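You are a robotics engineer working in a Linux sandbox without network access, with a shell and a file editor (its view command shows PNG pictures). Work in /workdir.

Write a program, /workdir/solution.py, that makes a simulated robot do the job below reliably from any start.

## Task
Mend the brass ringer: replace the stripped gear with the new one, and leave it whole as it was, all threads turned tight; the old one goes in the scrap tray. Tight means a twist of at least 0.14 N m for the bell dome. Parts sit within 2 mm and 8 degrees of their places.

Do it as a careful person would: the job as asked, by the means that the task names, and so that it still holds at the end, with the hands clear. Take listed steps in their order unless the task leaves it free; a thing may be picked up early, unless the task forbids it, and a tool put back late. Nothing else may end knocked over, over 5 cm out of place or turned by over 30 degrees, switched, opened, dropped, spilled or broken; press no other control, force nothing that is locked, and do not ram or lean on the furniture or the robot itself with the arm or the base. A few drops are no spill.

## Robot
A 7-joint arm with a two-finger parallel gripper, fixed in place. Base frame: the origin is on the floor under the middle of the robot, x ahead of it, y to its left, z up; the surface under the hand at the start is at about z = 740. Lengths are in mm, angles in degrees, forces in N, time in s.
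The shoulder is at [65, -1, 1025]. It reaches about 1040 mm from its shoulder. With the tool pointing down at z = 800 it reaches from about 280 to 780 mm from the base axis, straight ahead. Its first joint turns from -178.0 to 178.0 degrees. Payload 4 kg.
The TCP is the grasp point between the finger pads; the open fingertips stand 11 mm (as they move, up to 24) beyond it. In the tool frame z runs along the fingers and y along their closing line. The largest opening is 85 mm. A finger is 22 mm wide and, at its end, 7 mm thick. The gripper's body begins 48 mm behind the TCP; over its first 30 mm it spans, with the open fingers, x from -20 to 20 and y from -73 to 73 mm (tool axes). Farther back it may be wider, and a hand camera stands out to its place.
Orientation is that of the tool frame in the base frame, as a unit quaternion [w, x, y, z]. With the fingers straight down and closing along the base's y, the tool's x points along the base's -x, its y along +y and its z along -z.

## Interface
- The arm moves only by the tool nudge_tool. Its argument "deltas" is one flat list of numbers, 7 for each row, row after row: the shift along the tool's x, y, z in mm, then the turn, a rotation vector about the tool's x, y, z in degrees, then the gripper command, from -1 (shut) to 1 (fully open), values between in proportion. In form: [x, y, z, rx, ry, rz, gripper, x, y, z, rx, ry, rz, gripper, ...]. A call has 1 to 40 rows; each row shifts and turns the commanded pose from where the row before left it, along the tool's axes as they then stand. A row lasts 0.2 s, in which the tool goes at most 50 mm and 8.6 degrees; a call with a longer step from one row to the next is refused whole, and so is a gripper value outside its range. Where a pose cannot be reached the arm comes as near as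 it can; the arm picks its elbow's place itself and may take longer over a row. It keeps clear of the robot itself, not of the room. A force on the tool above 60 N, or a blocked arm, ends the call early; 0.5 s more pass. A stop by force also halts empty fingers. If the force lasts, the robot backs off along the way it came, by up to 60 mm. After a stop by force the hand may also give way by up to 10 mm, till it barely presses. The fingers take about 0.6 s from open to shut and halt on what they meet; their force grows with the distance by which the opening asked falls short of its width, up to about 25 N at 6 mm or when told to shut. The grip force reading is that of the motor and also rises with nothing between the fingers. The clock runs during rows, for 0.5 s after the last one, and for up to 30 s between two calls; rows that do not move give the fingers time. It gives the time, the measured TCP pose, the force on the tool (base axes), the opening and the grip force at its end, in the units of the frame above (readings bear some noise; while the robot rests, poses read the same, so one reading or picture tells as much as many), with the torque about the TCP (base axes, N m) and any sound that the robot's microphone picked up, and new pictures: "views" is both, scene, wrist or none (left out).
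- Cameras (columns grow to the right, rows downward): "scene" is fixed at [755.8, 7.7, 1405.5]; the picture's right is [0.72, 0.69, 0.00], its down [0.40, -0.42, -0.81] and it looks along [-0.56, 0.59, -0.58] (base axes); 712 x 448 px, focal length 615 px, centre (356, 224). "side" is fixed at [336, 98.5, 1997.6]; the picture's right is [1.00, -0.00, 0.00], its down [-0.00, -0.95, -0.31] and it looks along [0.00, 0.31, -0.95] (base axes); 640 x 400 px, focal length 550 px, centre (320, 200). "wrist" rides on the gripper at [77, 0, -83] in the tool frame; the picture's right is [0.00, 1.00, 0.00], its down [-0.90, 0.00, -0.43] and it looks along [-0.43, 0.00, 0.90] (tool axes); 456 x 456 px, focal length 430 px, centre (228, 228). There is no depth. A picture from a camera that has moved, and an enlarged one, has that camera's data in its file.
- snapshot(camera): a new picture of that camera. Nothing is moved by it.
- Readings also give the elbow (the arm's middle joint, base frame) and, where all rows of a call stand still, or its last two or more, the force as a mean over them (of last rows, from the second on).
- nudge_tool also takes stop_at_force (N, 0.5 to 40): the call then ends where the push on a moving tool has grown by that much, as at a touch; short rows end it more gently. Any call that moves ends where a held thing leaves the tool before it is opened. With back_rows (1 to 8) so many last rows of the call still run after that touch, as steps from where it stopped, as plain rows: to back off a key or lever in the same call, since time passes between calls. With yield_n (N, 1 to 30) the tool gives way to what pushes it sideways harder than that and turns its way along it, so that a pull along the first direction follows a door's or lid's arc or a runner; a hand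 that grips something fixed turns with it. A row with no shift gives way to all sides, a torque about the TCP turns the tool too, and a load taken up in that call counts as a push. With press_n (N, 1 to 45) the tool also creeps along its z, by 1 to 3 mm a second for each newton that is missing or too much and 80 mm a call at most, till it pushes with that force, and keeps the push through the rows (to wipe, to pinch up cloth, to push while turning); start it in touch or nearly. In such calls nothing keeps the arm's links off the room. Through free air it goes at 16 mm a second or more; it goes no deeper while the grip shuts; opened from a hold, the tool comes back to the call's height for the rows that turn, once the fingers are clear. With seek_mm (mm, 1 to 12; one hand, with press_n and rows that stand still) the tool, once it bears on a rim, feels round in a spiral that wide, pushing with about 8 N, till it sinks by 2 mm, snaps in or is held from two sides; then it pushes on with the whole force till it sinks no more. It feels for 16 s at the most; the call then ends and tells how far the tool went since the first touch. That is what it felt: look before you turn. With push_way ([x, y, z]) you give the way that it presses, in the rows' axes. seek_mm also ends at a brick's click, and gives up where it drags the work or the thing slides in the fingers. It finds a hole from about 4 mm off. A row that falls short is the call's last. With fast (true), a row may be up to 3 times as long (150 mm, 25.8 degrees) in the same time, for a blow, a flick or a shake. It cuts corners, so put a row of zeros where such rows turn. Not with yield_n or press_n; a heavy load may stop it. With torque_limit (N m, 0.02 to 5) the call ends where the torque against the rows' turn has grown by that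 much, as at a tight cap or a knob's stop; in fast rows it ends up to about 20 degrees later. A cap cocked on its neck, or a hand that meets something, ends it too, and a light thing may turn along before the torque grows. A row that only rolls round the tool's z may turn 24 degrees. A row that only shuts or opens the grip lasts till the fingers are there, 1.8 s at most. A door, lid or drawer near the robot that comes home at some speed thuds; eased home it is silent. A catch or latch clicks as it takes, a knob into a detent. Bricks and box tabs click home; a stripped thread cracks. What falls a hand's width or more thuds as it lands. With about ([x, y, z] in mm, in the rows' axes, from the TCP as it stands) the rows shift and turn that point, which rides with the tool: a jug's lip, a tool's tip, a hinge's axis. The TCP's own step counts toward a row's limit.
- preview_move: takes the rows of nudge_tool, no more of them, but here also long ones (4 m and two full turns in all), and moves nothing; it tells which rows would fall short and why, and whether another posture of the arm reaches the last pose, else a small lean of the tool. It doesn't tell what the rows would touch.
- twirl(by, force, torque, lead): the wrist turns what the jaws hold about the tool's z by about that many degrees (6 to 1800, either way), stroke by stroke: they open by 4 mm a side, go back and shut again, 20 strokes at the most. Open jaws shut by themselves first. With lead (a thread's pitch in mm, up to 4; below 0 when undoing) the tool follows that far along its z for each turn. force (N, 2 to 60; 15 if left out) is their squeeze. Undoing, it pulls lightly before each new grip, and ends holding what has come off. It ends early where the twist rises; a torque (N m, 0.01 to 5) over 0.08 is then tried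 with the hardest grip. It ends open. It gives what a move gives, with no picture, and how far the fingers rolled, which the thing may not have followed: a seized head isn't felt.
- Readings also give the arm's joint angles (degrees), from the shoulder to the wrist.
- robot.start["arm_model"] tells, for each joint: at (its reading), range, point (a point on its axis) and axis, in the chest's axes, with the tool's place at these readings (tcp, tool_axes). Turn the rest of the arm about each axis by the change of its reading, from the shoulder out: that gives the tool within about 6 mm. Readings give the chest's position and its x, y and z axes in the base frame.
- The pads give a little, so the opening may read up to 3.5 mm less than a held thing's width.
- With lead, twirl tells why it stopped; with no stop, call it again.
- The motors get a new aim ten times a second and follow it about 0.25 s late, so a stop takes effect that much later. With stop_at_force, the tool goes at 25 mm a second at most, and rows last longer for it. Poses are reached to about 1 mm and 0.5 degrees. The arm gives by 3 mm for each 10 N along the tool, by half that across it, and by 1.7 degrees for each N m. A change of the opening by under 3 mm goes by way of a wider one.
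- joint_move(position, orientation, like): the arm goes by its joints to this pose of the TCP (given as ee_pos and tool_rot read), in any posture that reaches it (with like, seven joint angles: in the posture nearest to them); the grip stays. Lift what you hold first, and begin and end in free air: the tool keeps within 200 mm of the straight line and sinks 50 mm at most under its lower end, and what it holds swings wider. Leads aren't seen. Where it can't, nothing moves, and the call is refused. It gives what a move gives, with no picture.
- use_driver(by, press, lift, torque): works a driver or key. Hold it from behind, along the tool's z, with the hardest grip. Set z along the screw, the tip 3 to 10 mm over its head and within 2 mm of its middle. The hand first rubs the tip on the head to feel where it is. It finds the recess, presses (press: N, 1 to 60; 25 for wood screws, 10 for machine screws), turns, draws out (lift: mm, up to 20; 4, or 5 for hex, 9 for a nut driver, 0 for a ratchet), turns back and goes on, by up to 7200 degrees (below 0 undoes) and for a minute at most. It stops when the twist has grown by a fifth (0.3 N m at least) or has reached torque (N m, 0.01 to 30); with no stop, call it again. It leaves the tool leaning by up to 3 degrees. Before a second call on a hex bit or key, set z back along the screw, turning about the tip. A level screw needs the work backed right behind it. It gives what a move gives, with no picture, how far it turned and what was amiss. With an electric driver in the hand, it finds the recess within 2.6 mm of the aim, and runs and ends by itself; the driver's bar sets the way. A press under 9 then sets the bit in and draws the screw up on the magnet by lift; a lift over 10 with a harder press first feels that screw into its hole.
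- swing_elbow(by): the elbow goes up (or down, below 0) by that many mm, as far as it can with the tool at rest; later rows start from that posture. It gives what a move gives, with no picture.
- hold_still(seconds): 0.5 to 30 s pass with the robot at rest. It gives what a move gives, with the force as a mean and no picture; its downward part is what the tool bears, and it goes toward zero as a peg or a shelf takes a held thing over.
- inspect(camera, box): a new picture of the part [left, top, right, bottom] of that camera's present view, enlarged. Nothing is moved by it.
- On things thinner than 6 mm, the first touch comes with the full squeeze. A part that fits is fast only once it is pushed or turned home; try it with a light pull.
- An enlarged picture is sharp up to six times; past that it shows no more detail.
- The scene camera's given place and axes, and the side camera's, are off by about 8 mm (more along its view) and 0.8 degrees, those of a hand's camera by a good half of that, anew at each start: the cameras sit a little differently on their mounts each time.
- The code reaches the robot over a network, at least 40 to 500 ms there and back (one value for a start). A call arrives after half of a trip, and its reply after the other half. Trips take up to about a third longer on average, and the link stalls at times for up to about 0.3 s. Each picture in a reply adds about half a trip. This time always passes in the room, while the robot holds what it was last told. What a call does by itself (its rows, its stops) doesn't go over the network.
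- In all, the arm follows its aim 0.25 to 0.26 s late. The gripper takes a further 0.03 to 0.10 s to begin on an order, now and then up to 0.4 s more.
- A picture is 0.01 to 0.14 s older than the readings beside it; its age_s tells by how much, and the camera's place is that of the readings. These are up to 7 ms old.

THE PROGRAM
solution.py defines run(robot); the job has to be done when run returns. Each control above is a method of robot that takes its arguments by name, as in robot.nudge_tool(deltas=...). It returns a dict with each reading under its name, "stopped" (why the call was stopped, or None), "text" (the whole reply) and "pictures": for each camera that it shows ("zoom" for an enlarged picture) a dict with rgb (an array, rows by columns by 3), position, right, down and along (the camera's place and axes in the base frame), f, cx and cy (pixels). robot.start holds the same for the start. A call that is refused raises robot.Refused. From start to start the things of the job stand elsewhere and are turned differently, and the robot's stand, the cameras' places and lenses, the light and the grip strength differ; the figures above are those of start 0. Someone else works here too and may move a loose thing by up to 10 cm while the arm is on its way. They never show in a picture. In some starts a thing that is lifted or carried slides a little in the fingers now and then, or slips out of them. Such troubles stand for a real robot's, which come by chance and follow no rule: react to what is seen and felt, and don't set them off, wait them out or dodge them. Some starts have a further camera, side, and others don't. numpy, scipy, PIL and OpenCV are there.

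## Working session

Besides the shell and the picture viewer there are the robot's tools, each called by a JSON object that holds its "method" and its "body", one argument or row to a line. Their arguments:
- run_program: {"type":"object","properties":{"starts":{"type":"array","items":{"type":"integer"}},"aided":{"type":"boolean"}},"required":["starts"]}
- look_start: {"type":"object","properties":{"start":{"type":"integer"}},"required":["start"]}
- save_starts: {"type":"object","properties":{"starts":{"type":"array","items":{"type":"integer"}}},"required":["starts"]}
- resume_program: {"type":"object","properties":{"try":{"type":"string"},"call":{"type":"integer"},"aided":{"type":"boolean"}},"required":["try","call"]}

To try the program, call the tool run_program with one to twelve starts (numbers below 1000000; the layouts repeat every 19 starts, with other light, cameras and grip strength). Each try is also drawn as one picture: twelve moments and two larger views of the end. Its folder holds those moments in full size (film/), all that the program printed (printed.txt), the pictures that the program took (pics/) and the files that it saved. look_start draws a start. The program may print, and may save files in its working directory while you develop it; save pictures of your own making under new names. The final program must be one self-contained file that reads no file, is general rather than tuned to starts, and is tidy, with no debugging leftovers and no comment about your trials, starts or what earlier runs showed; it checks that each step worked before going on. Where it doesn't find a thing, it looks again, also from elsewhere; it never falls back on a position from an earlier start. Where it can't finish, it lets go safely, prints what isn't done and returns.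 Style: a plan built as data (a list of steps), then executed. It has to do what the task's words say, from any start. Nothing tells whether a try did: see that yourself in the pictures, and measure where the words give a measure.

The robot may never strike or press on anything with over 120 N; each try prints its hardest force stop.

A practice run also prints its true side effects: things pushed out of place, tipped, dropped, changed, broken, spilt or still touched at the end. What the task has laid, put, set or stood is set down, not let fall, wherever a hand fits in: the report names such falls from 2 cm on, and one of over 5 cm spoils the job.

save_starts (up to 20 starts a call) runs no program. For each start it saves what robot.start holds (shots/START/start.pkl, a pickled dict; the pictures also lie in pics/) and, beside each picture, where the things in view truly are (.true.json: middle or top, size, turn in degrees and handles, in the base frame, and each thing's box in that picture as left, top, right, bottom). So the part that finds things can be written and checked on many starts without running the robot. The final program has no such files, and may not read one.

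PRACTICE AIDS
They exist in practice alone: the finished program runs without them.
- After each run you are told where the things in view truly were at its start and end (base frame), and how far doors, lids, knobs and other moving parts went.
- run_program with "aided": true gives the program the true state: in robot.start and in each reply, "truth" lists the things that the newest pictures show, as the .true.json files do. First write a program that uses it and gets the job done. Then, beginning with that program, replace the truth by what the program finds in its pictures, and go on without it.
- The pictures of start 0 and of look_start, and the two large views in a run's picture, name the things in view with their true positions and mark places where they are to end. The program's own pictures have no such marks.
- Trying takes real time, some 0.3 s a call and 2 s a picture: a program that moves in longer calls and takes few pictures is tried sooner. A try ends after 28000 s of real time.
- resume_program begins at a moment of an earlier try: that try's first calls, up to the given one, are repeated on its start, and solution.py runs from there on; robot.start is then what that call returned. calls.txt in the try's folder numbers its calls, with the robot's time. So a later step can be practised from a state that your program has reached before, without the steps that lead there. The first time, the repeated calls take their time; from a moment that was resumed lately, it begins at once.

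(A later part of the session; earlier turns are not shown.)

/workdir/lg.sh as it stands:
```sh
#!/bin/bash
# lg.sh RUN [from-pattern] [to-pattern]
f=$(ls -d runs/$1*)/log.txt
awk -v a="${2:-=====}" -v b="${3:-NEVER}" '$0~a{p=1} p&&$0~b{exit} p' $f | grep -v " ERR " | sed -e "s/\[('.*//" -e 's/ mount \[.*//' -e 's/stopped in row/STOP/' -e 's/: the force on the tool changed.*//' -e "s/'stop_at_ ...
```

```bash
cd /workdir && grep " ERR " runs/031_start0/log.txt | head -70 | cut -c1-120
```

```text
     ERR 169.2 [ 0.12 -0.85 -1.9 ] [0. 0. 0.] [-0.14  0.09 -0.05]
     ERR 60.5 [-0.75  3.25  0.  ] [ 0.1  -0.68 -1.52] [-0.2  -0.16 -0.05]
     ERR 70.8 [1.51 1.69 0.8 ] [-0.6  2.6  0. ] [0.18 0.27 0.03]
     ERR 0.5 [ 0.51 -0.41 -0.4 ] [1.21 1.36 0.64] [-0.25  0.03  0.13]
     ERR 0.2 [-1.09 -0.31 -0.4 ] [ 0.41 -0.32 -0.32] [0.22 0.05 0.03]
     ERR 0.2 [ 0.51  0.29 -0.3 ] [-0.87 -0.24 -0.32] [ 0.1  -0.06  0.23]
     ERR 89.9 [ 0.51 -1.61 -0.7 ] [ 0.41  0.24 -0.24] [-0.03  0.06  0.05]
     ERR 0.4 [ 0.31 -2.11 -0.3 ] [ 0.41 -1.28 -0.56] [-0.39  0.02 -0.01]
     ERR 186.7 [-1.69  0.42 -2.24] [0. 0. 0.] [0.46 0.   0.22]
     ERR 153.3 [-0.98  3.32  2.06] [-1.35  0.34 -1.79] [ 0.46 -0.23  0.22]
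     ERR 70.9 [ 1.7   0.12 -3.24] [0. 0. 0.] [-0.23  0.11 -0.01]
     ERR 80.4 [ 0.92 -1.06  0.46] [ 1.66  0.29 -2.69] [-0.17  0.15 -0.25]
     ERR 0.3 [ 1.12 -1.36  0.56] [ 0.74 -0.85  0.37] [-0.1   0.24 -0.18]
     ERR 48.8 [ 0.32 -2.06 -1.26] [ 0.9  -1.09  0.45] [-0.19  0.31 -0.09]
     ERR 0.5 [ 1.22 -1.66 -0.86] [ 0.26 -1.65 -1.01] [-0.1   0.24 -0.18]
     ERR 1.1 [ 0.79 -1.45 -0.42] [ 0.98 -1.33 -0.69] [-0.08  0.19 -0.14]
     ERR 0.5 [-0.06 -2.24 -0.22] [ 0.63 -1.16 -0.34] [-0.06  0.15 -0.03]
     ERR 0.8 [-0.09 -1.17 -0.35] [-0.05 -1.79 -0.17] [-0.05  0.12 -0.11]
     ERR 0.3 [0.82 0.34 0.07] [0.3 0.3 0.2] [0.07 0.09 0.23]
     ERR 0.4 [0.42 0.34 1.5 ] [0.  0.1 0.1] [ 0.24  0.1  -0.18]
     ERR 0.8 [0.75 0.45 1.96] [0.34 0.27 1.2 ] [ 0.19  0.08 -0.05]
     ERR 0.8 [ 0.81 -0.67  1.32] [0.6  0.36 1.57] [ 0.15  0.06 -0.04]
     ERR 0.6 [0.01 0.13 0.81] [ 0.65 -0.54  1.05] [0.12 0.05 0.13]
     ERR 0.2 [ 0.22  0.64 -0.76] [-0.6  0.7  0.1] [ 0.06  0.25 -0.09]
     ERR 0.5 [-0.61 -0.06  0.11] [ 0.18  0.51 -0.61] [0.14 0.12 0.09]
     ERR 0.5 [-0.78 -0.06  0.97] [ 0.6  0.6 -0.1] [0.32 0.02 0.23]
     ERR 0.6 [-0.01  0.23 -0.04] [-0.62 -0.05  0.78] [0.08 0.17 0.35]
     ERR 134.3 [-0.5  -0.17 -2.06] [0. 0. 0.] [0.32 0.13 0.05]
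     ERR 121.5 [ 0.24 -0.    2.16] [-1.5 -0.1  0.2] [ 0.06  0.15 -0.  ]
     ERR 125.9 [-1.38 -0.36 -0.83] [ 0.19 -0.    1.73] [0.23 0.12 0.11]
     ERR 9.9 [-1.54 -0.48 -0.94] [-1.3  -0.29 -0.77] [ 0.11  0.11 -0.17]
     ERR 0.4 [-0.94  0.22 -1.04] [-1.23 -0.39 -0.75] [-0.    0.11 -0.29]
     ERR 17.6 [-0.94  0.62 -0.37] [-0.75  0.17 -0.83] [-0.    0.11 -0.29]
     ERR 28.1 [-0.07  0.56 -1.33] [-0.75  0.49 -0.29] [-0.11  0.11  0.28]
     ERR 0.7 [ 0.31 -0.07 -0.63] [-0.06  0.45 -1.06] [0.02 0.09 0.23]
     ERR 122.3 [-0.51  1.14  0.99] [ 0.25 -0.15 -0.6 ] [0.11 0.11 0.22]
     ERR 117.2 [-0.64 -1.74  1.26] [ 0.  -0.1  0. ] [ 0.11 -0.   -0.46]
     ERR 126.3 [0.12 1.98 1.57] [-0.51 -1.39  1.01] [-0.    0.23 -0.24]
     ERR 3.3 [0.38 1.18 0.66] [0.4  1.48 1.25] [ 0.11  0.11 -0.24]
     ERR 0.3 [0.78 0.48 0.66] [0.3  0.95 0.53] [ 0.11  0.11 -0.24]
     ERR 19.8 [0.58 0.08 0.48] [0.62 0.39 0.53] [-0.    0.11 -0.24]
     ERR 28.2 [ 0.52  0.12 -0.7 ] [0.46 0.07 0.39] [-0.    0.11 -0.24]
     ERR 192.4 [-1.3   1.08 -0.93] [ 0.52 -0.11  0.04] [-0.01 -0.26  0.02]
     ERR 109.9 [-1.59 -2.72  1.46] [-0.5  0.8  0.1] [0.27 0.24 0.  ]
     ERR 65.7 [ 0.96 -0.64 -1.34] [-1.27 -2.17  1.17] [-0.11 -0.11 -0.12]
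     ERR 65.9 [ 0.22 -0.51  0.36] [ 0.77 -0.51 -1.07] [-0.11 -0.   -0.24]
     ERR 190.6 [ 1.72 -1.72  5.36] [-0.13 -0.2   1.09] [ 0.12 -0.23 -0.35]
     ERR 5.9 [-1.08  1.18 -3.04] [0. 0. 0.] [-0.23  0.34  0.33]
     ERR 26.4 [-1.98  1.38 -4.54] [-0.86  0.94 -2.43] [-0.23  0.34  0.22]
     ERR 86.0 [ 1.38  1.46 -0.35] [0. 0. 0.] [ 0.46 -0.11  0.22]
     ERR 0.5 [ 0.35  0.65 -0.05] [ 1.21  1.47 -0.68] [ 0.27 -0.21 -0.29]
     ERR 44.9 [ 1.35  1.35 -1.55] [ 0.28  0.52 -0.04] [ 0.27 -0.21 -0.13]
     ERR 41.7 [ 0.35 -0.85 -0.15] [ 1.08  1.08 -1.24] [ 0.27 -0.21 -0.13]
     ERR 28.1 [ 0.04 -0.01  0.23] [ 0.28 -0.68 -0.12] [-0.11  0.23 -0.13]
     ERR 127.6 [ 0.73  0.12 -1.31] [-0.07  0.29  0.59] [0.11 0.   0.1 ]
     ERR 17.8 [-1.2   0.08 -1.38] [ 0.58  0.1  -1.05] [ 0.11  0.   -0.11]
     ERR 0.5 [-0.77  0.13  0.29] [-0.96  0.06 -1.1 ] [0.11 0.   0.  ]
     ERR 0.3 [ 0.67 -0.13 -0.59] [-0.62  0.1   0.23] [ 0.11  0.   -0.11]
     ERR 48.5 [ 1.   -0.2  -3.65] [-0.1 -0.2 -0.1] [ 0. -0.  0.]
     ERR 3.9 [ 1.84 -0.79 -3.16] [ 0.8  -0.16 -2.92] [ 0.11  0.   -0.13]
     ERR 127.3 [-2.24 -1.87 -0.35] [ 1.47 -0.63 -2.53] [ 0.23 -0.11 -0.01]
     ERR 0.6 [-0.94 -1.15 -0.65] [-1.49 -1.   -0.58] [0.   0.   0.25]
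     ERR 47.2 [ 0.76  0.75 -1.81] [-0.75 -0.92 -0.52] [-0.23  0.11  0.25]
     ERR 41.6 [ 0.26 -0.85 -1.71] [ 0.61  0.6  -1.45] [-0.23  0.11  0.25]
     ERR 89.7 [ 1.53  0.18 -2.05] [ 0.21 -0.68 -1.37] [-0.11  0.11 -0.01]
     ERR 129.7 [-3.01 -0.63  0.35] [ 1.22  0.15 -1.64] [-0.34  0.23 -0.01]
     ERR 79.9 [-1.65 -0.33  0.35] [-2.41 -0.5   0.28] [-0.    0.11 -0.13]
     ERR 165.4 [ 0.38 -0.64 -2.25] [-1.32 -0.26  0.28] [-0.34 -0.   -0.01]
     ERR 5.0 [ 0.36 -0.2  -0.85] [ 0.41 -0.71 -1.1 ] [-0.23  0.12  0.12]
     ERR 45.9 [ 2.66  2.8  -1.57] [ 0.29 -0.16 -0.68] [0.12 0.11 0.12]
```

{"method": "run_program", "body": {
  "starts": [1,2,4,5,7,9,11,15,17],
  "aided": true
}}

```text
start 1: the program ran to its end; ended at 464 s after 245 calls; force stops 0; side effects: none; picture: runs/032_start1/film.png
truly, at the start (base frame, mm): new gear middle [297.0, 423.0, 747.0], turned 2.0 degrees; bell dome middle [330.0, 468.0, 826.0], turned 0.0 degrees; scrap tray top [475.0, 483.0, 744.0], turned -6.0 degrees
truly, at the end (base frame, mm): new gear middle [346.0, 468.0, 812.0], turned -91.0 degrees; bell striker middle [213.0, 466.0, 747.0], turned 16.0 degrees; bell dome middle [406.0, 366.0, 752.0], turned 18.0 degrees; scrap tray top [475.0, 483.0, 744.0], turned -6.0 degrees; leaflet middle [330.0, 644.0, 873.0], turned 0.0 degrees; scrap tray middle [475.0, 483.0, 754.0], turned -6.0 degrees; swarf magnet middle [695.0, 403.0, 751.0], turned 0.0 degrees
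fit the new gear: the new gear has left the fingers
fit the new gear: the new gear does not sit in its place
fit the new gear: the fingers met something on their way to the new gear
fit the new gear: the fingers met something on their way to the new gear
fit the new gear: the fingers met something on their way to the new gear
fit the new gear: the fingers met something on their way to the new gear
Not done: fit the new gear; fit the striker; put the dome on and screw it tight; take the hand away

start 2: the program ran to its end; ended at 492 s after 191 calls; force stops 0; side effects: none; picture: runs/032_start2/film.png
truly, at the start (base frame, mm): new gear middle [290.0, 506.0, 746.0], turned -176.0 degrees; bell dome middle [280.0, 568.0, 826.0], turned 0.0 degrees; scrap tray top [428.0, 499.0, 744.0], turned 84.0 degrees; scrap tray middle [428.0, 499.0, 754.0], turned 84.0 degrees
truly, at the end (base frame, mm): new gear middle [295.0, 568.0, 812.0], turned -107.0 degrees; bell dome middle [280.0, 568.0, 826.0], turned 81.0 degrees; stripped gear middle [425.0, 498.0, 750.0], turned -15.0 degrees; scrap tray top [428.0, 499.0, 744.0], turned 84.0 degrees; leaflet middle [219.0, 733.0, 873.0], turned 4.0 degrees; scrap tray middle [428.0, 499.0, 754.0], turned 84.0 degrees; swarf magnet middle [645.0, 503.0, 751.0], turned 0.0 degrees
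The ringer is mended.

start 4: the program ran to its end; ended at 581 s after 216 calls; force stops 0; side effects: none; picture: runs/032_start4/film.png
truly, at the start (base frame, mm): new gear middle [249.0, -321.0, 746.0], turned 150.0 degrees; bell dome middle [368.0, -330.0, 826.0], turned -90.0 degrees; scrap tray top [351.0, -475.0, 744.0], turned -40.0 degrees; leaflet middle [543.0, -338.0, 873.0], turned -90.0 degrees
truly, at the end (base frame, mm): new gear middle [368.0, -345.0, 812.0], turned 150.0 degrees; bell dome middle [368.0, -330.0, 826.0], turned -23.0 degrees; stripped gear middle [351.0, -473.0, 750.0], turned -105.0 degrees; scrap tray top [351.0, -475.0, 744.0], turned -40.0 degrees; leaflet middle [543.0, -338.0, 873.0], turned -90.0 degrees; scrap tray middle [351.0, -475.0, 754.0], turned -40.0 degrees; swarf magnet middle [303.0, -695.0, 751.0], turned -90.0 degrees
fit the striker: the striker is no longer where it was
fit the striker: the striker does not sit in its place
The ringer is mended.

start 5: the program ran to its end; ended at 497 s after 195 calls; force stops 0; side effects: none; picture: runs/032_start5/film.png
truly, at the start (base frame, mm): new gear middle [238.0, 457.0, 746.0], turned -73.0 degrees; bell dome middle [330.0, 418.0, 826.0], turned 0.0 degrees; scrap tray top [463.0, 335.0, 744.0], turned -42.0 degrees; scrap tray middle [463.0, 335.0, 754.0], turned -42.0 degrees; leaflet middle [369.0, 593.0, 873.0], turned 2.0 degrees; swarf magnet middle [695.0, 353.0, 751.0], turned 0.0 degrees; brush wheel middle [734.0, 438.0, 765.0], turned 0.0 degrees
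truly, at the end (base frame, mm): new gear middle [346.0, 418.0, 812.0], turned -13.0 degrees; bell dome middle [330.0, 418.0, 826.0], turned 66.0 degrees; stripped gear middle [462.0, 335.0, 750.0], turned 15.0 degrees; scrap tray top [463.0, 335.0, 744.0], turned -42.0 degrees; leaflet middle [369.0, 593.0, 873.0], turned 2.0 degrees; scrap tray middle [463.0, 335.0, 754.0], turned -42.0 degrees; swarf magnet middle [695.0, 353.0, 751.0], turned 0.0 degrees
fit the striker: the striker is no longer where it was
The ringer is mended.

start 7: the program ran to its end; ended at 448 s after 173 calls; force stops 0; side effects: none; picture: runs/032_start7/film.png
truly, at the start (base frame, mm): new gear middle [517.0, 52.0, 746.0], turned 122.0 degrees; bell dome middle [529.0, 133.0, 826.0], turned -45.0 degrees; scrap tray top [618.0, -24.0, 744.0], turned 11.0 degrees
truly, at the end (base frame, mm): new gear middle [540.0, 122.0, 812.0], turned 168.0 degrees; bell dome middle [529.0, 133.0, 826.0], turned 15.0 degrees; stripped gear middle [618.0, -26.0, 750.0], turned -60.0 degrees; scrap tray top [618.0, -24.0, 744.0], turned 11.0 degrees; leaflet middle [640.0, 275.0, 873.0], turned -45.0 degrees; scrap tray middle [618.0, -24.0, 754.0], turned 11.0 degrees; swarf magnet middle [741.0, -171.0, 751.0], turned -45.0 degrees
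The ringer is mended.

start 9: the program ran to its end; ended at 480 s after 174 calls; force stops 0; side effects: none; picture: runs/032_start9/film.png
truly, at the start (base frame, mm): new gear middle [232.0, 411.0, 746.0], turned -95.0 degrees; bell dome middle [230.0, 518.0, 826.0], turned 0.0 degrees; scrap tray top [335.0, 519.0, 744.0], turned 119.0 degrees; swarf magnet middle [595.0, 453.0, 751.0], turned 0.0 degrees; scrap tray middle [335.0, 519.0, 754.0], turned 119.0 degrees; wiper pad middle [660.0, 443.0, 754.0], turned 0.0 degrees
truly, at the end (base frame, mm): new gear middle [246.0, 518.0, 812.0], turned -95.0 degrees; bell dome middle [230.0, 518.0, 826.0], turned 64.0 degrees; stripped gear middle [333.0, 521.0, 750.0], turned 0.0 degrees; scrap tray top [335.0, 519.0, 744.0], turned 119.0 degrees; leaflet middle [230.0, 694.0, 873.0], turned 0.0 degrees; scrap tray middle [335.0, 519.0, 754.0], turned 119.0 degrees; swarf magnet middle [595.0, 453.0, 751.0], turned 0.0 degrees
The ringer is mended.

start 11: the program ran to its end; ended at 258 s after 91 calls; force stops 0; side effects: none; picture: runs/032_start11/film.png
truly, at the start (base frame, mm): new gear middle [386.0, 495.0, 746.0], turned 116.0 degrees; bell dome middle [380.0, 568.0, 826.0], turned 0.0 degrees; scrap tray top [562.0, 560.0, 744.0], turned 123.0 degrees
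truly, at the end (base frame, mm): new gear middle [386.0, 495.0, 746.0], turned 116.0 degrees; bell striker middle [443.0, 456.0, 747.0], turned -15.0 degrees; bell dome middle [280.0, 494.0, 752.0], turned 60.0 degrees; stripped gear middle [344.0, 450.0, 746.0], turned 15.0 degrees; scrap tray top [562.0, 560.0, 744.0], turned 123.0 degrees; leaflet middle [398.0, 744.0, 873.0], turned 1.0 degrees; scrap tray middle [562.0, 560.0, 754.0], turned 123.0 degrees
put the stripped gear in the scrap tray: the hand did not get to [563. 560. 806.] (out of reach)
put the stripped gear in the scrap tray: the hand did not get to [563. 560. 806.] (out of reach)
put the stripped gear in the scrap tray: the hand did not get to [563. 560. 806.] (out of reach)
put the stripped gear in the scrap tray: the hand did not get to [563. 560. 806.] (out of reach)
put the stripped gear in the scrap tray: the hand did not get to [563. 560. 806.] (out of reach)
put the stripped gear in the scrap tray: the hand did not get to [563. 560. 806.] (out of reach)
Not done: put the stripped gear in the scrap tray; inspect the bare pin; fit the new gear; fit the striker; put the dome on and screw it tight; take the hand away

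start 15: the program ran to its end; ended at 233 s after 93 calls; force stops 0; side effects: none; picture: runs/032_start15/film.png
truly, at the start (base frame, mm): new gear middle [423.0, 487.0, 746.0], turned -149.0 degrees; bell dome middle [330.0, 568.0, 826.0], turned 0.0 degrees; scrap tray top [537.0, 570.0, 744.0], turned -171.0 degrees
truly, at the end (base frame, mm): new gear middle [423.0, 487.0, 746.0], turned -149.0 degrees; bell striker middle [363.0, 458.0, 747.0], turned -30.0 degrees; bell dome middle [231.0, 493.0, 752.0], turned 55.0 degrees; stripped gear middle [297.0, 453.0, 746.0], turned -30.0 degrees; scrap tray top [537.0, 570.0, 744.0], turned -171.0 degrees; leaflet middle [334.0, 744.0, 873.0], turned -2.0 degrees; scrap tray middle [537.0, 570.0, 754.0], turned -171.0 degrees
put the stripped gear in the scrap tray: the hand did not get to [537. 569. 805.] (out of reach)
put the stripped gear in the scrap tray: the hand did not get to [537. 569. 805.] (out of reach)
put the stripped gear in the scrap tray: the hand did not get to [537. 569. 805.] (out of reach)
put the stripped gear in the scrap tray: the hand did not get to [537. 569. 805.] (out of reach)
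put the stripped gear in the scrap tray: something is in the way of the stripped gear
put the stripped gear in the scrap tray: something is in the way of the stripped gear
Not done: put the stripped gear in the scrap tray; inspect the bare pin; fit the new gear; fit the striker; put the dome on and screw it tight; take the hand away

start 17: the program ran to its end; ended at 496 s after 200 calls; force stops 0; side effects: none; picture: runs/032_start17/film.png
truly, at the start (base frame, mm): new gear middle [363.0, -618.0, 746.0], turned 179.0 degrees; bell dome middle [522.0, -423.0, 826.0], turned -135.0 degrees; scrap tray top [382.0, -451.0, 744.0], turned -79.0 degrees; scrap tray middle [382.0, -451.0, 754.0], turned -79.0 degrees; leaflet middle [649.0, -538.0, 873.0], turned -138.0 degrees
truly, at the end (base frame, mm): new gear middle [511.0, -434.0, 812.0], turned -169.0 degrees; bell dome middle [522.0, -423.0, 826.0], turned -77.0 degrees; stripped gear middle [380.0, -451.0, 750.0], turned -150.0 degrees; scrap tray top [382.0, -451.0, 744.0], turned -79.0 degrees; leaflet middle [649.0, -538.0, 873.0], turned -138.0 degrees; scrap tray middle [382.0, -451.0, 754.0], turned -79.0 degrees; swarf magnet middle [218.0, -635.0, 751.0], turned -135.0 degrees
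The ringer is mended.
```

```bash
cd /workdir && ./lg.sh 032_start11 "===== put the stripped" | cut -c1-170 | head -40; ./lg.sh 032_start15 "===== put the stripped" | cut -c1-170 | sed -n 12,50p; grep -i "reach" runs/032_start11/calls.txt | head -3
```

```text
===== put the stripped gear in the scrap tray 71
  #72 215.1 nudge 4  [395.9, 566.6, 888.4] F [0.0, -0.6, -0.2] Tz 0.0 gap 49.9 j7 -55.2  
  #73 inspect 
fit stripped gear  <[394.75 567.83 817.62] tilt 0.0 yaw 0.3> -> <[395.17 567.74 818.36] tilt 0.3 yaw -7.3 m 0.84> 0.2s
measure  stripped gear -> <[395.17 567.74 818.36] tilt 0.3 yaw -7.3 m 0.84> 
choose_grasp  stripped gear -> <[395.18 567.76 837.22] tilt 0.0 yaw 0.3> 
  #74 217.6 nudge 2  [395.4, 567.1, 888.5] F [-0.2, -0.1, 0.6] Tz -0.02 gap 28.6 j7 -55.2  
  #75 218.6 nudge 1  [395.5, 567.4, 885.3] F [0.0, 0.6, -0.2] Tz 0.02 gap 28.6 j7 -55.2  
  #76 219.8 nudge 1  [395.5, 567.4, 885.6] F [-0.4, 0.7, -0.5] Tz 0.0 gap 28.6 j7 -55.2  
  #77 221.5 nudge 4 {sf: 6} [394.5, 567.2, 864.7] F [-0.3, 0.2, 0.1] Tz 0.02 gap 28.6 j7 -55.0  
  #78 inspect 
fit stripped gear  <[395.17 567.74 818.36] tilt 0.3 yaw -7.3 m 0.84> -> <[395.14 567.85 818.41] tilt 0.3 yaw -7.3 m 0.81> 0.2s
  #79 225.1 nudge 9 {sf: 4} [395.9, 568.2, 838.1] F [0.1, -0.3, 0.2] Tz 0.04 gap 28.6 j7 -54.9  
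  #80 226.6 nudge 2  [395.9, 568.1, 838.1] F [-1.0, 0.1, -0.4] Tz -0.01 gap 16.2 j7 -54.9  
  #81 231.0 nudge 15  [523.9, 566.6, 807.2] F [0.0, -0.5, 1.0] Tz -0.01 gap 16.2 j7 -49.8  
PRINT put the stripped gear in the scrap tray: the hand did not get to [563. 560. 806.] (out of reach)
  #82 233.4 nudge 6  [529.7, 564.2, 805.7] F [-0.1, 0.0, -0.5] Tz -0.01 gap 16.2 j7 -49.4  
PRINT put the stripped gear in the scrap tray: the hand did not get to [563. 560. 806.] (out of reach)
  #83 235.7 nudge 6  [533.2, 561.7, 806.1] F [-0.4, -0.1, -0.3] Tz -0.03 gap 16.2 j7 -49.6  
PRINT put the stripped gear in the scrap tray: the hand did not get to [563. 560. 806.] (out of reach)
  #84 238.4 nudge 5  [538.7, 558.8, 805.0] F [0.6, -0.4, -0.1] Tz 0.0 gap 16.2 j7 -48.6  
PRINT put the stripped gear in the scrap tray: the hand did not get to [563. 560. 806.] (out of reach)
  #85 240.9 nudge 5  [540.1, 558.4, 806.7] F [0.5, 0.1, 0.1] Tz 0.01 gap 16.2 j7 -48.7  
PRINT put the stripped gear in the scrap tray: the hand did not get to [563. 560. 806.] (out of reach)
  #86 243.1 nudge 5  [541.6, 558.6, 806.1] F [-0.8, -0.3, -0.8] Tz 0.01 gap 16.2 j7 -48.4  
PRINT put the stripped gear in the scrap tray: the hand did not get to [563. 560. 806.] (out of reach)
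ringer <[379.25 567.74 739.62] tilt 0.0 yaw 0.3 m 0.43> table 739.6206214853087 offset [-0.64 -0.39 -0.11]
free_spot  stripped gear -> [344.25 450.74 739.62] 
  #87 248.2 nudge 16  [343.9, 452.6, 806.8] F [-0.1, -0.3, 0.4] Tz -0.02 gap 16.2 j7 -32.9  
  #88 251.4 nudge 15 {sf: 3} [344.0, 450.3, 773.2] F [-0.2, -0.1, 0.0] Tz 0.02 gap 16.2 j7 -31.8  STOP 12
  #89 253.0 nudge 2  [344.8, 449.8, 773.3] F [0.8, 0.4, -0.3] Tz -0.02 gap 28.9 j7 -31.7  
  #90 255.9 nudge 10  [345.3, 450.8, 885.3] F [-0.6, -1.1, -0.4] Tz 0.0 gap 28.9 j7 -34.2  
  #91 258.1 nudge 6  [346.6, 449.2, 1000.6] F [0.4, 0.0, -0.6] Tz 0.0 gap 28.9 j7 -35.9  
PRINT Not done: put the stripped gear in the scrap tray; inspect the bare pin; fit the new gear; fit the striker; put the dome on and screw it tight; take the hand away
fit stripped gear  <[345.71 568.33 818.38] tilt 0.2 yaw -7.3 m 0.84> -> <[345.85 568.55 818.36] tilt 0.2 yaw -7.3 m 0.81> 0.2s
  #79 199.4 nudge 9 {sf: 4} [345.8, 567.7, 836.5] F [0.0, 0.4, 0.7] Tz -0.01 gap 28.7 j7 -58.3  
  #80 200.6 nudge 2  [345.8, 567.7, 836.9] F [0.2, -0.1, -0.3] Tz 0.0 gap 16.4 j7 -58.3  
  #81 205.2 nudge 16  [519.2, 569.5, 805.7] F [0.1, 0.0, 0.7] Tz -0.06 gap 16.4 j7 -91.7  
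PRINT put the stripped gear in the scrap tray: the hand did not get to [537. 569. 805.] (out of reach)
  #82 207.0 nudge 5  [522.8, 568.6, 804.4] F [0.0, 0.0, -0.4] Tz -0.02 gap 16.4 j7 -92.5  
PRINT put the stripped gear in the scrap tray: the hand did not get to [537. 569. 805.] (out of reach)
  #83 208.8 nudge 5  [525.0, 567.0, 805.1] F [-0.3, 0.2, 0.3] Tz 0.02 gap 16.4 j7 -92.5  
PRINT put the stripped gear in the scrap tray: the hand did not get to [537. 569. 805.] (out of reach)
  #84 210.6 nudge 5  [526.8, 566.3, 805.5] F [0.7, 0.1, 0.2] Tz -0.02 gap 16.4 j7 -93.3  
PRINT put the stripped gear in the scrap tray: the hand did not get to [537. 569. 805.] (out of reach)
  #85 212.3 nudge 5  [528.0, 566.1, 804.6] F [0.0, -0.3, -0.5] Tz 0.01 gap 16.4 j7 -93.7  
  #86 214.2 nudge 15 {sf: 3} [531.2, 565.8, 792.0] F [-0.6, -0.2, -1.0] Tz -0.04 gap 16.4 j7 -94.1  
PRINT put the stripped gear in the scrap tray: something is in the way of the stripped gear
  #87 216.5 nudge 6  [530.0, 564.8, 805.9] F [0.5, -0.6, -0.1] Tz 0.02 gap 16.4 j7 -94.1  
  #88 218.5 nudge 15 {sf: 3} [532.8, 564.5, 792.5] F [0.4, 0.2, 0.0] Tz -0.01 gap 16.4 j7 -94.1  
PRINT put the stripped gear in the scrap tray: something is in the way of the stripped gear
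ringer <[329.65 568.7  739.58] tilt 0.0 yaw 0.1 m 0.42> table 739.5775660623394 offset [-0.36  0.75  0.31]
free_spot  stripped gear -> [296.65 453.7  739.58] 
  #89 224.1 nudge 20  [296.6, 453.1, 806.6] F [-0.2, -0.2, -0.6] Tz -0.01 gap 16.4 j7 -66.6  
  #90 227.4 nudge 15 {sf: 3} [296.8, 453.4, 770.7] F [-0.5, -0.4, 0.5] Tz 0.02 gap 16.4 j7 -64.3  STOP 14
  #91 228.6 nudge 2  [296.8, 453.4, 770.7] F [1.1, 0.1, 0.0] Tz 0.02 gap 29.0 j7 -64.3  
  #92 231.2 nudge 10  [296.1, 453.3, 885.1] F [0.6, 1.2, 0.1] Tz -0.05 gap 29.0 j7 -70.4  
  #93 233.0 nudge 6  [297.2, 452.6, 1000.2] F [0.5, 0.4, -0.1] Tz -0.01 gap 29.0 j7 -74.7  
PRINT Not done: put the stripped gear in the scrap tray; inspect the bare pin; fit the new gear; fit the striker; put the dome on and screw it tight; take the hand away
```

```bash
cd /workdir && W=260 ./lg.sh 032_start1/ "===== fit the new" | cut -c1-170 | head -120
```

```text
===== fit the new gear 89
  #90 222.5 nudge 9  [297.3, 422.5, 884.6] F [0.7, 0.3, 0.1] Tz 0.01 gap 85.3 j7 -59.0  
  #91 inspect 
fit new gear  <[296.63 422.92 753.31] tilt 0.0 yaw -5.5> -> <[296.11 422.74 753.2 ] tilt 10.8 yaw -5.5 m 0.99> 0.2s
measure  new gear -> <[296.11 422.74 753.2 ] tilt 10.8 yaw -5.5 m 0.99> 
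choose_grasp  new gear -> <[296.25 412.74 768.  ] tilt 30.8 yaw -88.3> 
  #92 224.6 nudge 2  [296.9, 422.5, 883.9] F [-0.5, -0.1, 0.1] Tz -0.01 gap 28.4 j7 -59.0  
  #93 228.4 nudge 16  [296.3, 376.9, 884.6] F [-0.6, -0.6, -0.6] Tz -0.05 gap 28.4 j7 39.6  
  #94 229.6 nudge 3  [296.4, 376.0, 828.1] F [0.7, 0.1, -1.0] Tz -0.01 gap 28.4 j7 40.1  
  #95 231.9 nudge 9 {sf: 6} [296.1, 396.5, 792.1] F [0.3, 0.2, 0.0] Tz 0.03 gap 28.4 j7 40.1  
  #96 inspect 
fit new gear  <[296.11 422.74 753.2 ] tilt 10.8 yaw -5.5 m 0.99> -> <[295.75 422.83 753.03] tilt 10.8 yaw -5.6 m 0.96> 0.2s
  #97 234.6 nudge 9 {sf: 4} [296.8, 412.5, 767.4] F [0.7, -0.4, 0.1] Tz -0.02 gap 28.4 j7 40.2  
  #98 235.8 nudge 2  [296.9, 412.5, 767.6] F [0.7, -0.3, 0.3] Tz 0.03 gap 17.0 j7 40.2  
held_squarely  new gear -> False 
free_spot  new gear -> [303.41 366.23 739.23] 
  #99 241.6 nudge 24  [274.4, 357.8, 886.0] F [-0.7, 0.6, 0.6] Tz 0.0 gap 17.0 j7 -63.7  
  #100 242.9 nudge 3  [273.1, 356.5, 834.1] F [-0.3, 0.6, -0.8] Tz -0.04 gap 17.0 j7 -65.3  
  #101 245.5 nudge 10 {sf: 6} [288.5, 360.9, 791.1] F [0.1, 0.8, -0.2] Tz 0.0 gap 17.0 j7 -64.4  
  #102 248.1 nudge 13 {sf: 3} [296.1, 363.9, 768.5] F [-0.1, 0.3, 0.7] Tz -0.03 gap 17.0 j7 -64.1  STOP 10
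  #103 249.3 nudge 2  [296.1, 363.8, 768.5] F [0.2, 0.0, 0.1] Tz 0.01 gap 28.7 j7 -64.1  
  #104 251.8 nudge 10  [274.1, 357.0, 885.4] F [1.0, 0.3, 0.7] Tz 0.0 gap 28.7 j7 -63.2  
  #105 253.5 nudge 5  [302.5, 365.8, 884.7] F [0.6, 0.9, -0.6] Tz 0.0 gap 28.7 j7 -47.3  
  #106 inspect 
fit new gear  <[302.01 366.33 752.37] tilt 0.0 yaw -80.7> -> <[302.69 366.14 752.91] tilt 0.1 yaw -80.6 m 0.98> 0.2s
measure  new gear -> <[302.69 366.14 752.91] tilt 0.1 yaw -80.6 m 0.98> 
choose_grasp  new gear -> <[302.69 366.14 770.57] tilt 0.0 yaw 0.2> 
  #107 255.2 nudge 2  [303.0, 365.7, 885.0] F [1.0, -0.1, 0.1] Tz 0.0 gap 28.7 j7 -47.2  
  #108 256.0 nudge 1  [304.3, 365.5, 884.8] F [-0.1, -1.1, -0.3] Tz 0.02 gap 28.7 j7 -47.1  
  #109 257.0 nudge 2  [303.8, 364.9, 840.7] F [-0.5, 0.8, 0.0] Tz 0.0 gap 28.7 j7 -45.8  
  #110 259.4 nudge 9 {sf: 6} [303.5, 364.0, 797.0] F [-0.5, 0.0, -0.5] Tz 0.0 gap 28.7 j7 -44.4  
  #111 inspect 
fit new gear  <[302.69 366.14 752.91] tilt 0.1 yaw -80.6 m 0.98> -> <[302.62 366.31 752.68] tilt 0.1 yaw -80.6 m 0.97> 0.2s
  #112 262.0 nudge 9 {sf: 4} [303.4, 365.4, 769.2] F [-0.7, 0.5, -0.2] Tz -0.03 gap 28.5 j7 -43.7  
  #113 263.2 nudge 2  [303.4, 365.5, 769.5] F [0.0, -0.8, 0.6] Tz 0.02 gap 16.0 j7 -43.6  
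  #114 265.7 nudge 13  [313.7, 390.1, 833.5] F [0.1, -0.6, 1.0] Tz -0.02 gap 13.8 j7 -46.7  STOP 9: the held thing left the tool; the commanded pose is now the measured o
PRINT fit the new gear: the new gear has left the fingers
  #115 268.1 nudge 9  [303.7, 363.7, 883.6] F [0.0, -0.6, -0.3] Tz 0.03 gap 13.8 j7 -47.5  
  #116 inspect 
fit new gear  <[302.69 366.14 752.91] tilt 0.0 yaw -80.6> -> <[302.91 374.44 752.86] tilt 0.7 yaw -84.7 m 0.02> 0.2s
fit new gear  <[302.69 366.14 752.91] tilt 0.0 yaw -84.7> -> <[303.35 373.92 752.96] tilt 46.0 yaw -86.5 m 0.03> 0.2s
measure  new gear -> None 
  #117 270.9 nudge 8  [336.5, 412.3, 999.9] F [1.1, -0.8, 0.8] Tz 0.02 gap 13.8 j7 -49.8  
  #118 snapshot 
  #119 272.2 nudge 3  [336.4, 330.9, 1000.1] F [0.1, 0.6, 0.4] Tz 0.02 gap 13.8 j7 -44.4  
  #120 snapshot 
  #121 274.9 nudge 6  [223.4, 467.3, 883.7] F [0.2, -0.6, 0.4] Tz 0.0 gap 13.8 j7 -63.1  
  #122 inspect 
fit new gear  <[222.14 469.13 752.18] tilt 0.0 yaw 0.0> -> <[223.06 470.56 752.79] tilt 1.7 yaw -5.6 m 0.17> 0.2s
fit new gear  <[222.14 469.13 752.18] tilt 0.0 yaw -5.6> -> <[222.81 469.59 752.56] tilt 28.2 yaw -3.3 m 0.15> 0.3s
measure  new gear -> None 
  #123 277.0 nudge 4  [265.7, 324.3, 883.4] F [0.4, -0.1, -0.2] Tz -0.01 gap 13.8 j7 -50.0  
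  #124 inspect 
fit new gear  <[264.89 326.25 752.18] tilt 0.0 yaw 0.0> -> <[267.3  327.54 751.99] tilt 1.1 yaw -1.1 m 0.22> 0.2s
fit new gear  <[264.89 326.25 752.18] tilt 0.0 yaw -1.1> -> <[267.43 327.46 752.39] tilt 46.1 yaw -1.4 m 0.30> 0.3s
measure  new gear -> None 
  #125 279.2 nudge 5  [200.8, 466.2, 883.8] F [-0.1, 0.0, -0.3] Tz -0.01 gap 13.8 j7 -65.5  
  #126 inspect 
fit new gear  <[199.64 466.88 752.18] tilt 0.0 yaw 0.0> -> <[200.87 464.2  752.47] tilt 2.3 yaw 1.6 m 0.15> 0.2s
fit new gear  <[199.64 466.88 752.18] tilt 0.0 yaw 1.6> -> <[200.59 464.09 751.92] tilt 33.1 yaw 1.0 m 0.14> 0.3s
measure  new gear -> None 
  #127 286.2 nudge 29  [258.8, 331.9, 1000.1] F [0.2, 0.0, -0.5] Tz 0.03 gap 13.8 j7 116.2  
  #128 snapshot 
  #129 287.5 nudge 3  [258.6, 412.3, 998.6] F [0.5, -0.1, -0.1] Tz -0.01 gap 13.8 j7 108.5  
  #130 snapshot 
  #131 293.5 nudge 23  [203.1, 465.8, 884.5] F [-0.1, -0.1, 0.9] Tz 0.0 gap 13.8 j7 -59.7  
  #132 inspect 
fit new gear  <[201.89 465.75 752.18] tilt 0.0 yaw 0.0> -> <[200.29 464.53 752.49] tilt 1.0 yaw 2.9 m 0.15> 0.2s
fit new gear  <[201.89 465.75 752.18] tilt 0.0 yaw 2.9> -> <[199.77 464.06 751.87] tilt 47.7 yaw 6.9 m 0.15> 0.3s
measure  new gear -> None 
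  #133 295.8 nudge 5  [268.8, 321.6, 885.1] F [0.0, -0.7, -0.4] Tz 0.0 gap 13.8 j7 -43.0  
  #134 inspect 
fit new gear  <[267.14 325.13 752.18] tilt 0.0 yaw 0.0> -> <[267.42 327.58 751.74] tilt 1.2 yaw -1.4 m 0.23> 0.3s
fit new gear  <[267.14 325.13 752.18] tilt 0.0 yaw -1.4> -> <[266.83 327.77 752.13] tilt 31.9 yaw -1.6 m 0.27> 0.3s
measure  new gear -> None 
  #135 298.2 nudge 5  [222.8, 473.3, 883.8] F [-0.3, -0.4, -0.2] Tz 0.03 gap 13.8 j7 -58.2  
  #136 inspect 
fit new gear  <[223.26 472.5  752.18] tilt 0.0 yaw 0.0> -> <[222.82 469.64 752.23] tilt 0.9 yaw 1.6 m 0.15> 0.2s
fit new gear  <[223.26 472.5  752.18] tilt 0.0 yaw 1.6> -> <[223.   470.39 751.6 ] tilt 17.9 yaw -5.4 m 0.20> 0.3s
measure  new gear -> None 
  #137 302.4 nudge 14  [479.8, 365.4, 1000.5] F [0.1, 0.1, -0.4] Tz -0.02 gap 13.8 j7 -30.3  
  #138 snapshot 
  #139 303.9 nudge 3  [481.3, 283.4, 1000.5] F [-1.0, 0.2, 0.2] Tz 0.0 gap 13.8 j7 -23.0  
  #140 snapshot 
  #141 306.7 nudge 7  [345.5, 481.8, 884.4] F [0.5, -0.2, 0.2] Tz -0.02 gap 13.8 j7 -46.3  
  #142 inspect 
fit new gear  <[345.89 482.63 752.18] tilt 0.0 yaw 0.0> -> <[343.75 475.34 752.36] tilt 0.3 yaw -1.8 m 0.05> 0.2s
fit new gear  <[345.89 482.63 752.18] tilt 0.0 yaw -1.8> -> <[340.68 483.4  752.48] tilt 45.9 yaw -1.2 m 0.05> 0.3s
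measure  new gear -> None 
  #143 308.5 nudge 2  [297.1, 470.6, 884.8] F [0.4, -0.1, -0.1] Tz 0.01 gap 13.8 j7 -49.6  
  #144 inspect 
fit new gear  <[297.51 470.25 752.18] tilt 0.0 yaw 0.0> -> <[292.63 464.78 752.61] tilt 0.9 yaw -1.9 m 0.04> 0.2s
fit new gear  <[297.51 470.25 752.18] tilt 0.0 yaw -1.9> -> <[292.49 464.3  751.97] tilt 46.6 yaw -3.5 m 0.05> 0.3s
measure  new gear -> None 
  #145 310.5 nudge 4  [287.4, 487.7, 885.5] F [-1.0, -0.2, 0.3] Tz -0.01 gap 13.8 j7 -25.9  
  #146 inspect 
fit new gear  <[287.39 488.25 752.18] tilt 0.0 yaw 0.0> -> <[291.44 495.97 751.68] tilt 3.2 yaw 4.2 m 0.10> 0.2s
fit new gear  <[287.39 488.25 752.18] tilt 0.0 yaw 4.2> -> <[294.02 495.15 751.61] tilt 47.7 yaw -0.5 m 0.11> 0.3s
measure  new gear -> None 
  #147 316.8 nudge 25  [401.7, 282.8, 999.4] F [0.6, 0.1, 0.1] Tz 0.0 gap 13.8 j7 136.5  
  #148 snapshot 
  #149 318.1 nudge 3  [400.9, 364.2, 1000.2] F [0.5, 0.4, -0.6] Tz 0.03 gap 13.8 j7 127.6  
  #150 snapshot 
  #151 324.3 nudge 23  [588.9, 438.7, 885.1] F [0.3, 0.0, 0.4] Tz 0.05 gap 13.8 j7 -32.6  
  #152 inspect 
fit new gear  <[620.39 469.13 752.18] tilt 0.0 yaw 0.0> -> <[615.35 477.47 752.22] tilt 0.3 yaw -7.8 m 0.01> 0.2s
fit new gear  <[620.39 469.13 752.18] tilt 0.0 yaw -7.8> -> <[622.3  475.64 752.7 ] tilt 46.7 yaw -12.4 m 0.03> 0.3s
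measure  new gear -> None 
  #153 325.7 nudge 1  [583.0, 446.7, 884.7] F [0.4, 0.2, 0.0] Tz 0.01 gap 13.8 j7 -33.4  
  #154 inspect 
fit new gear  <[620.39 483.75 752.18] tilt 0.0 yaw 0.0> -> <[617.48 483.41 752.1 ] tilt 0.5 yaw -0.2 m 0.02> 0.3s
fit new gear  <[620.39 483.75 752.18] tilt 0.0 yaw -0.2> -> <[618.   487.27 752.38] tilt 15.7 yaw -1.3 m 0.03> 0.3s
measure  new gear -> None 
  #155 327.4 nudge 2  [620.4, 385.3, 884.4] F [0.0, 1.8, -0.3] Tz -0.03 gap 13.8 j7 -26.6  
  #156 inspect 
fit new gear  <[619.26 384.75 752.18] tilt 0.0 yaw 0.0> -> <[620.77 379.9  752.11] tilt 0.4 yaw -1.9 m 0.02> 0.2s
fit new gear  <[619.26 384.75 752.18] tilt 0.0 yaw -1.9> -> <[624.51 377.96 752.42] tilt 45.5 yaw 2.9 m 0.04> 0.3s
measure  new gear -> None 
  #157 331.5 nudge 13  [421.4, 538.0, 1002.2] F [1.1, -0.2, -0.3] Tz 0.01 gap 13.8 j7 -49.3  
  #158 snapshot awk: cmd. line:1: warning: command line argument `runs/032_start1/film' is a directory: skipped
awk: cmd. line:1: warning: command line argument `runs/032_start1/pics' is a directory: skipped
awk: cmd. line:1: fatal: cannot open file `runs/032_start1/state.pkl/log.txt' for reading: Not a directory
```

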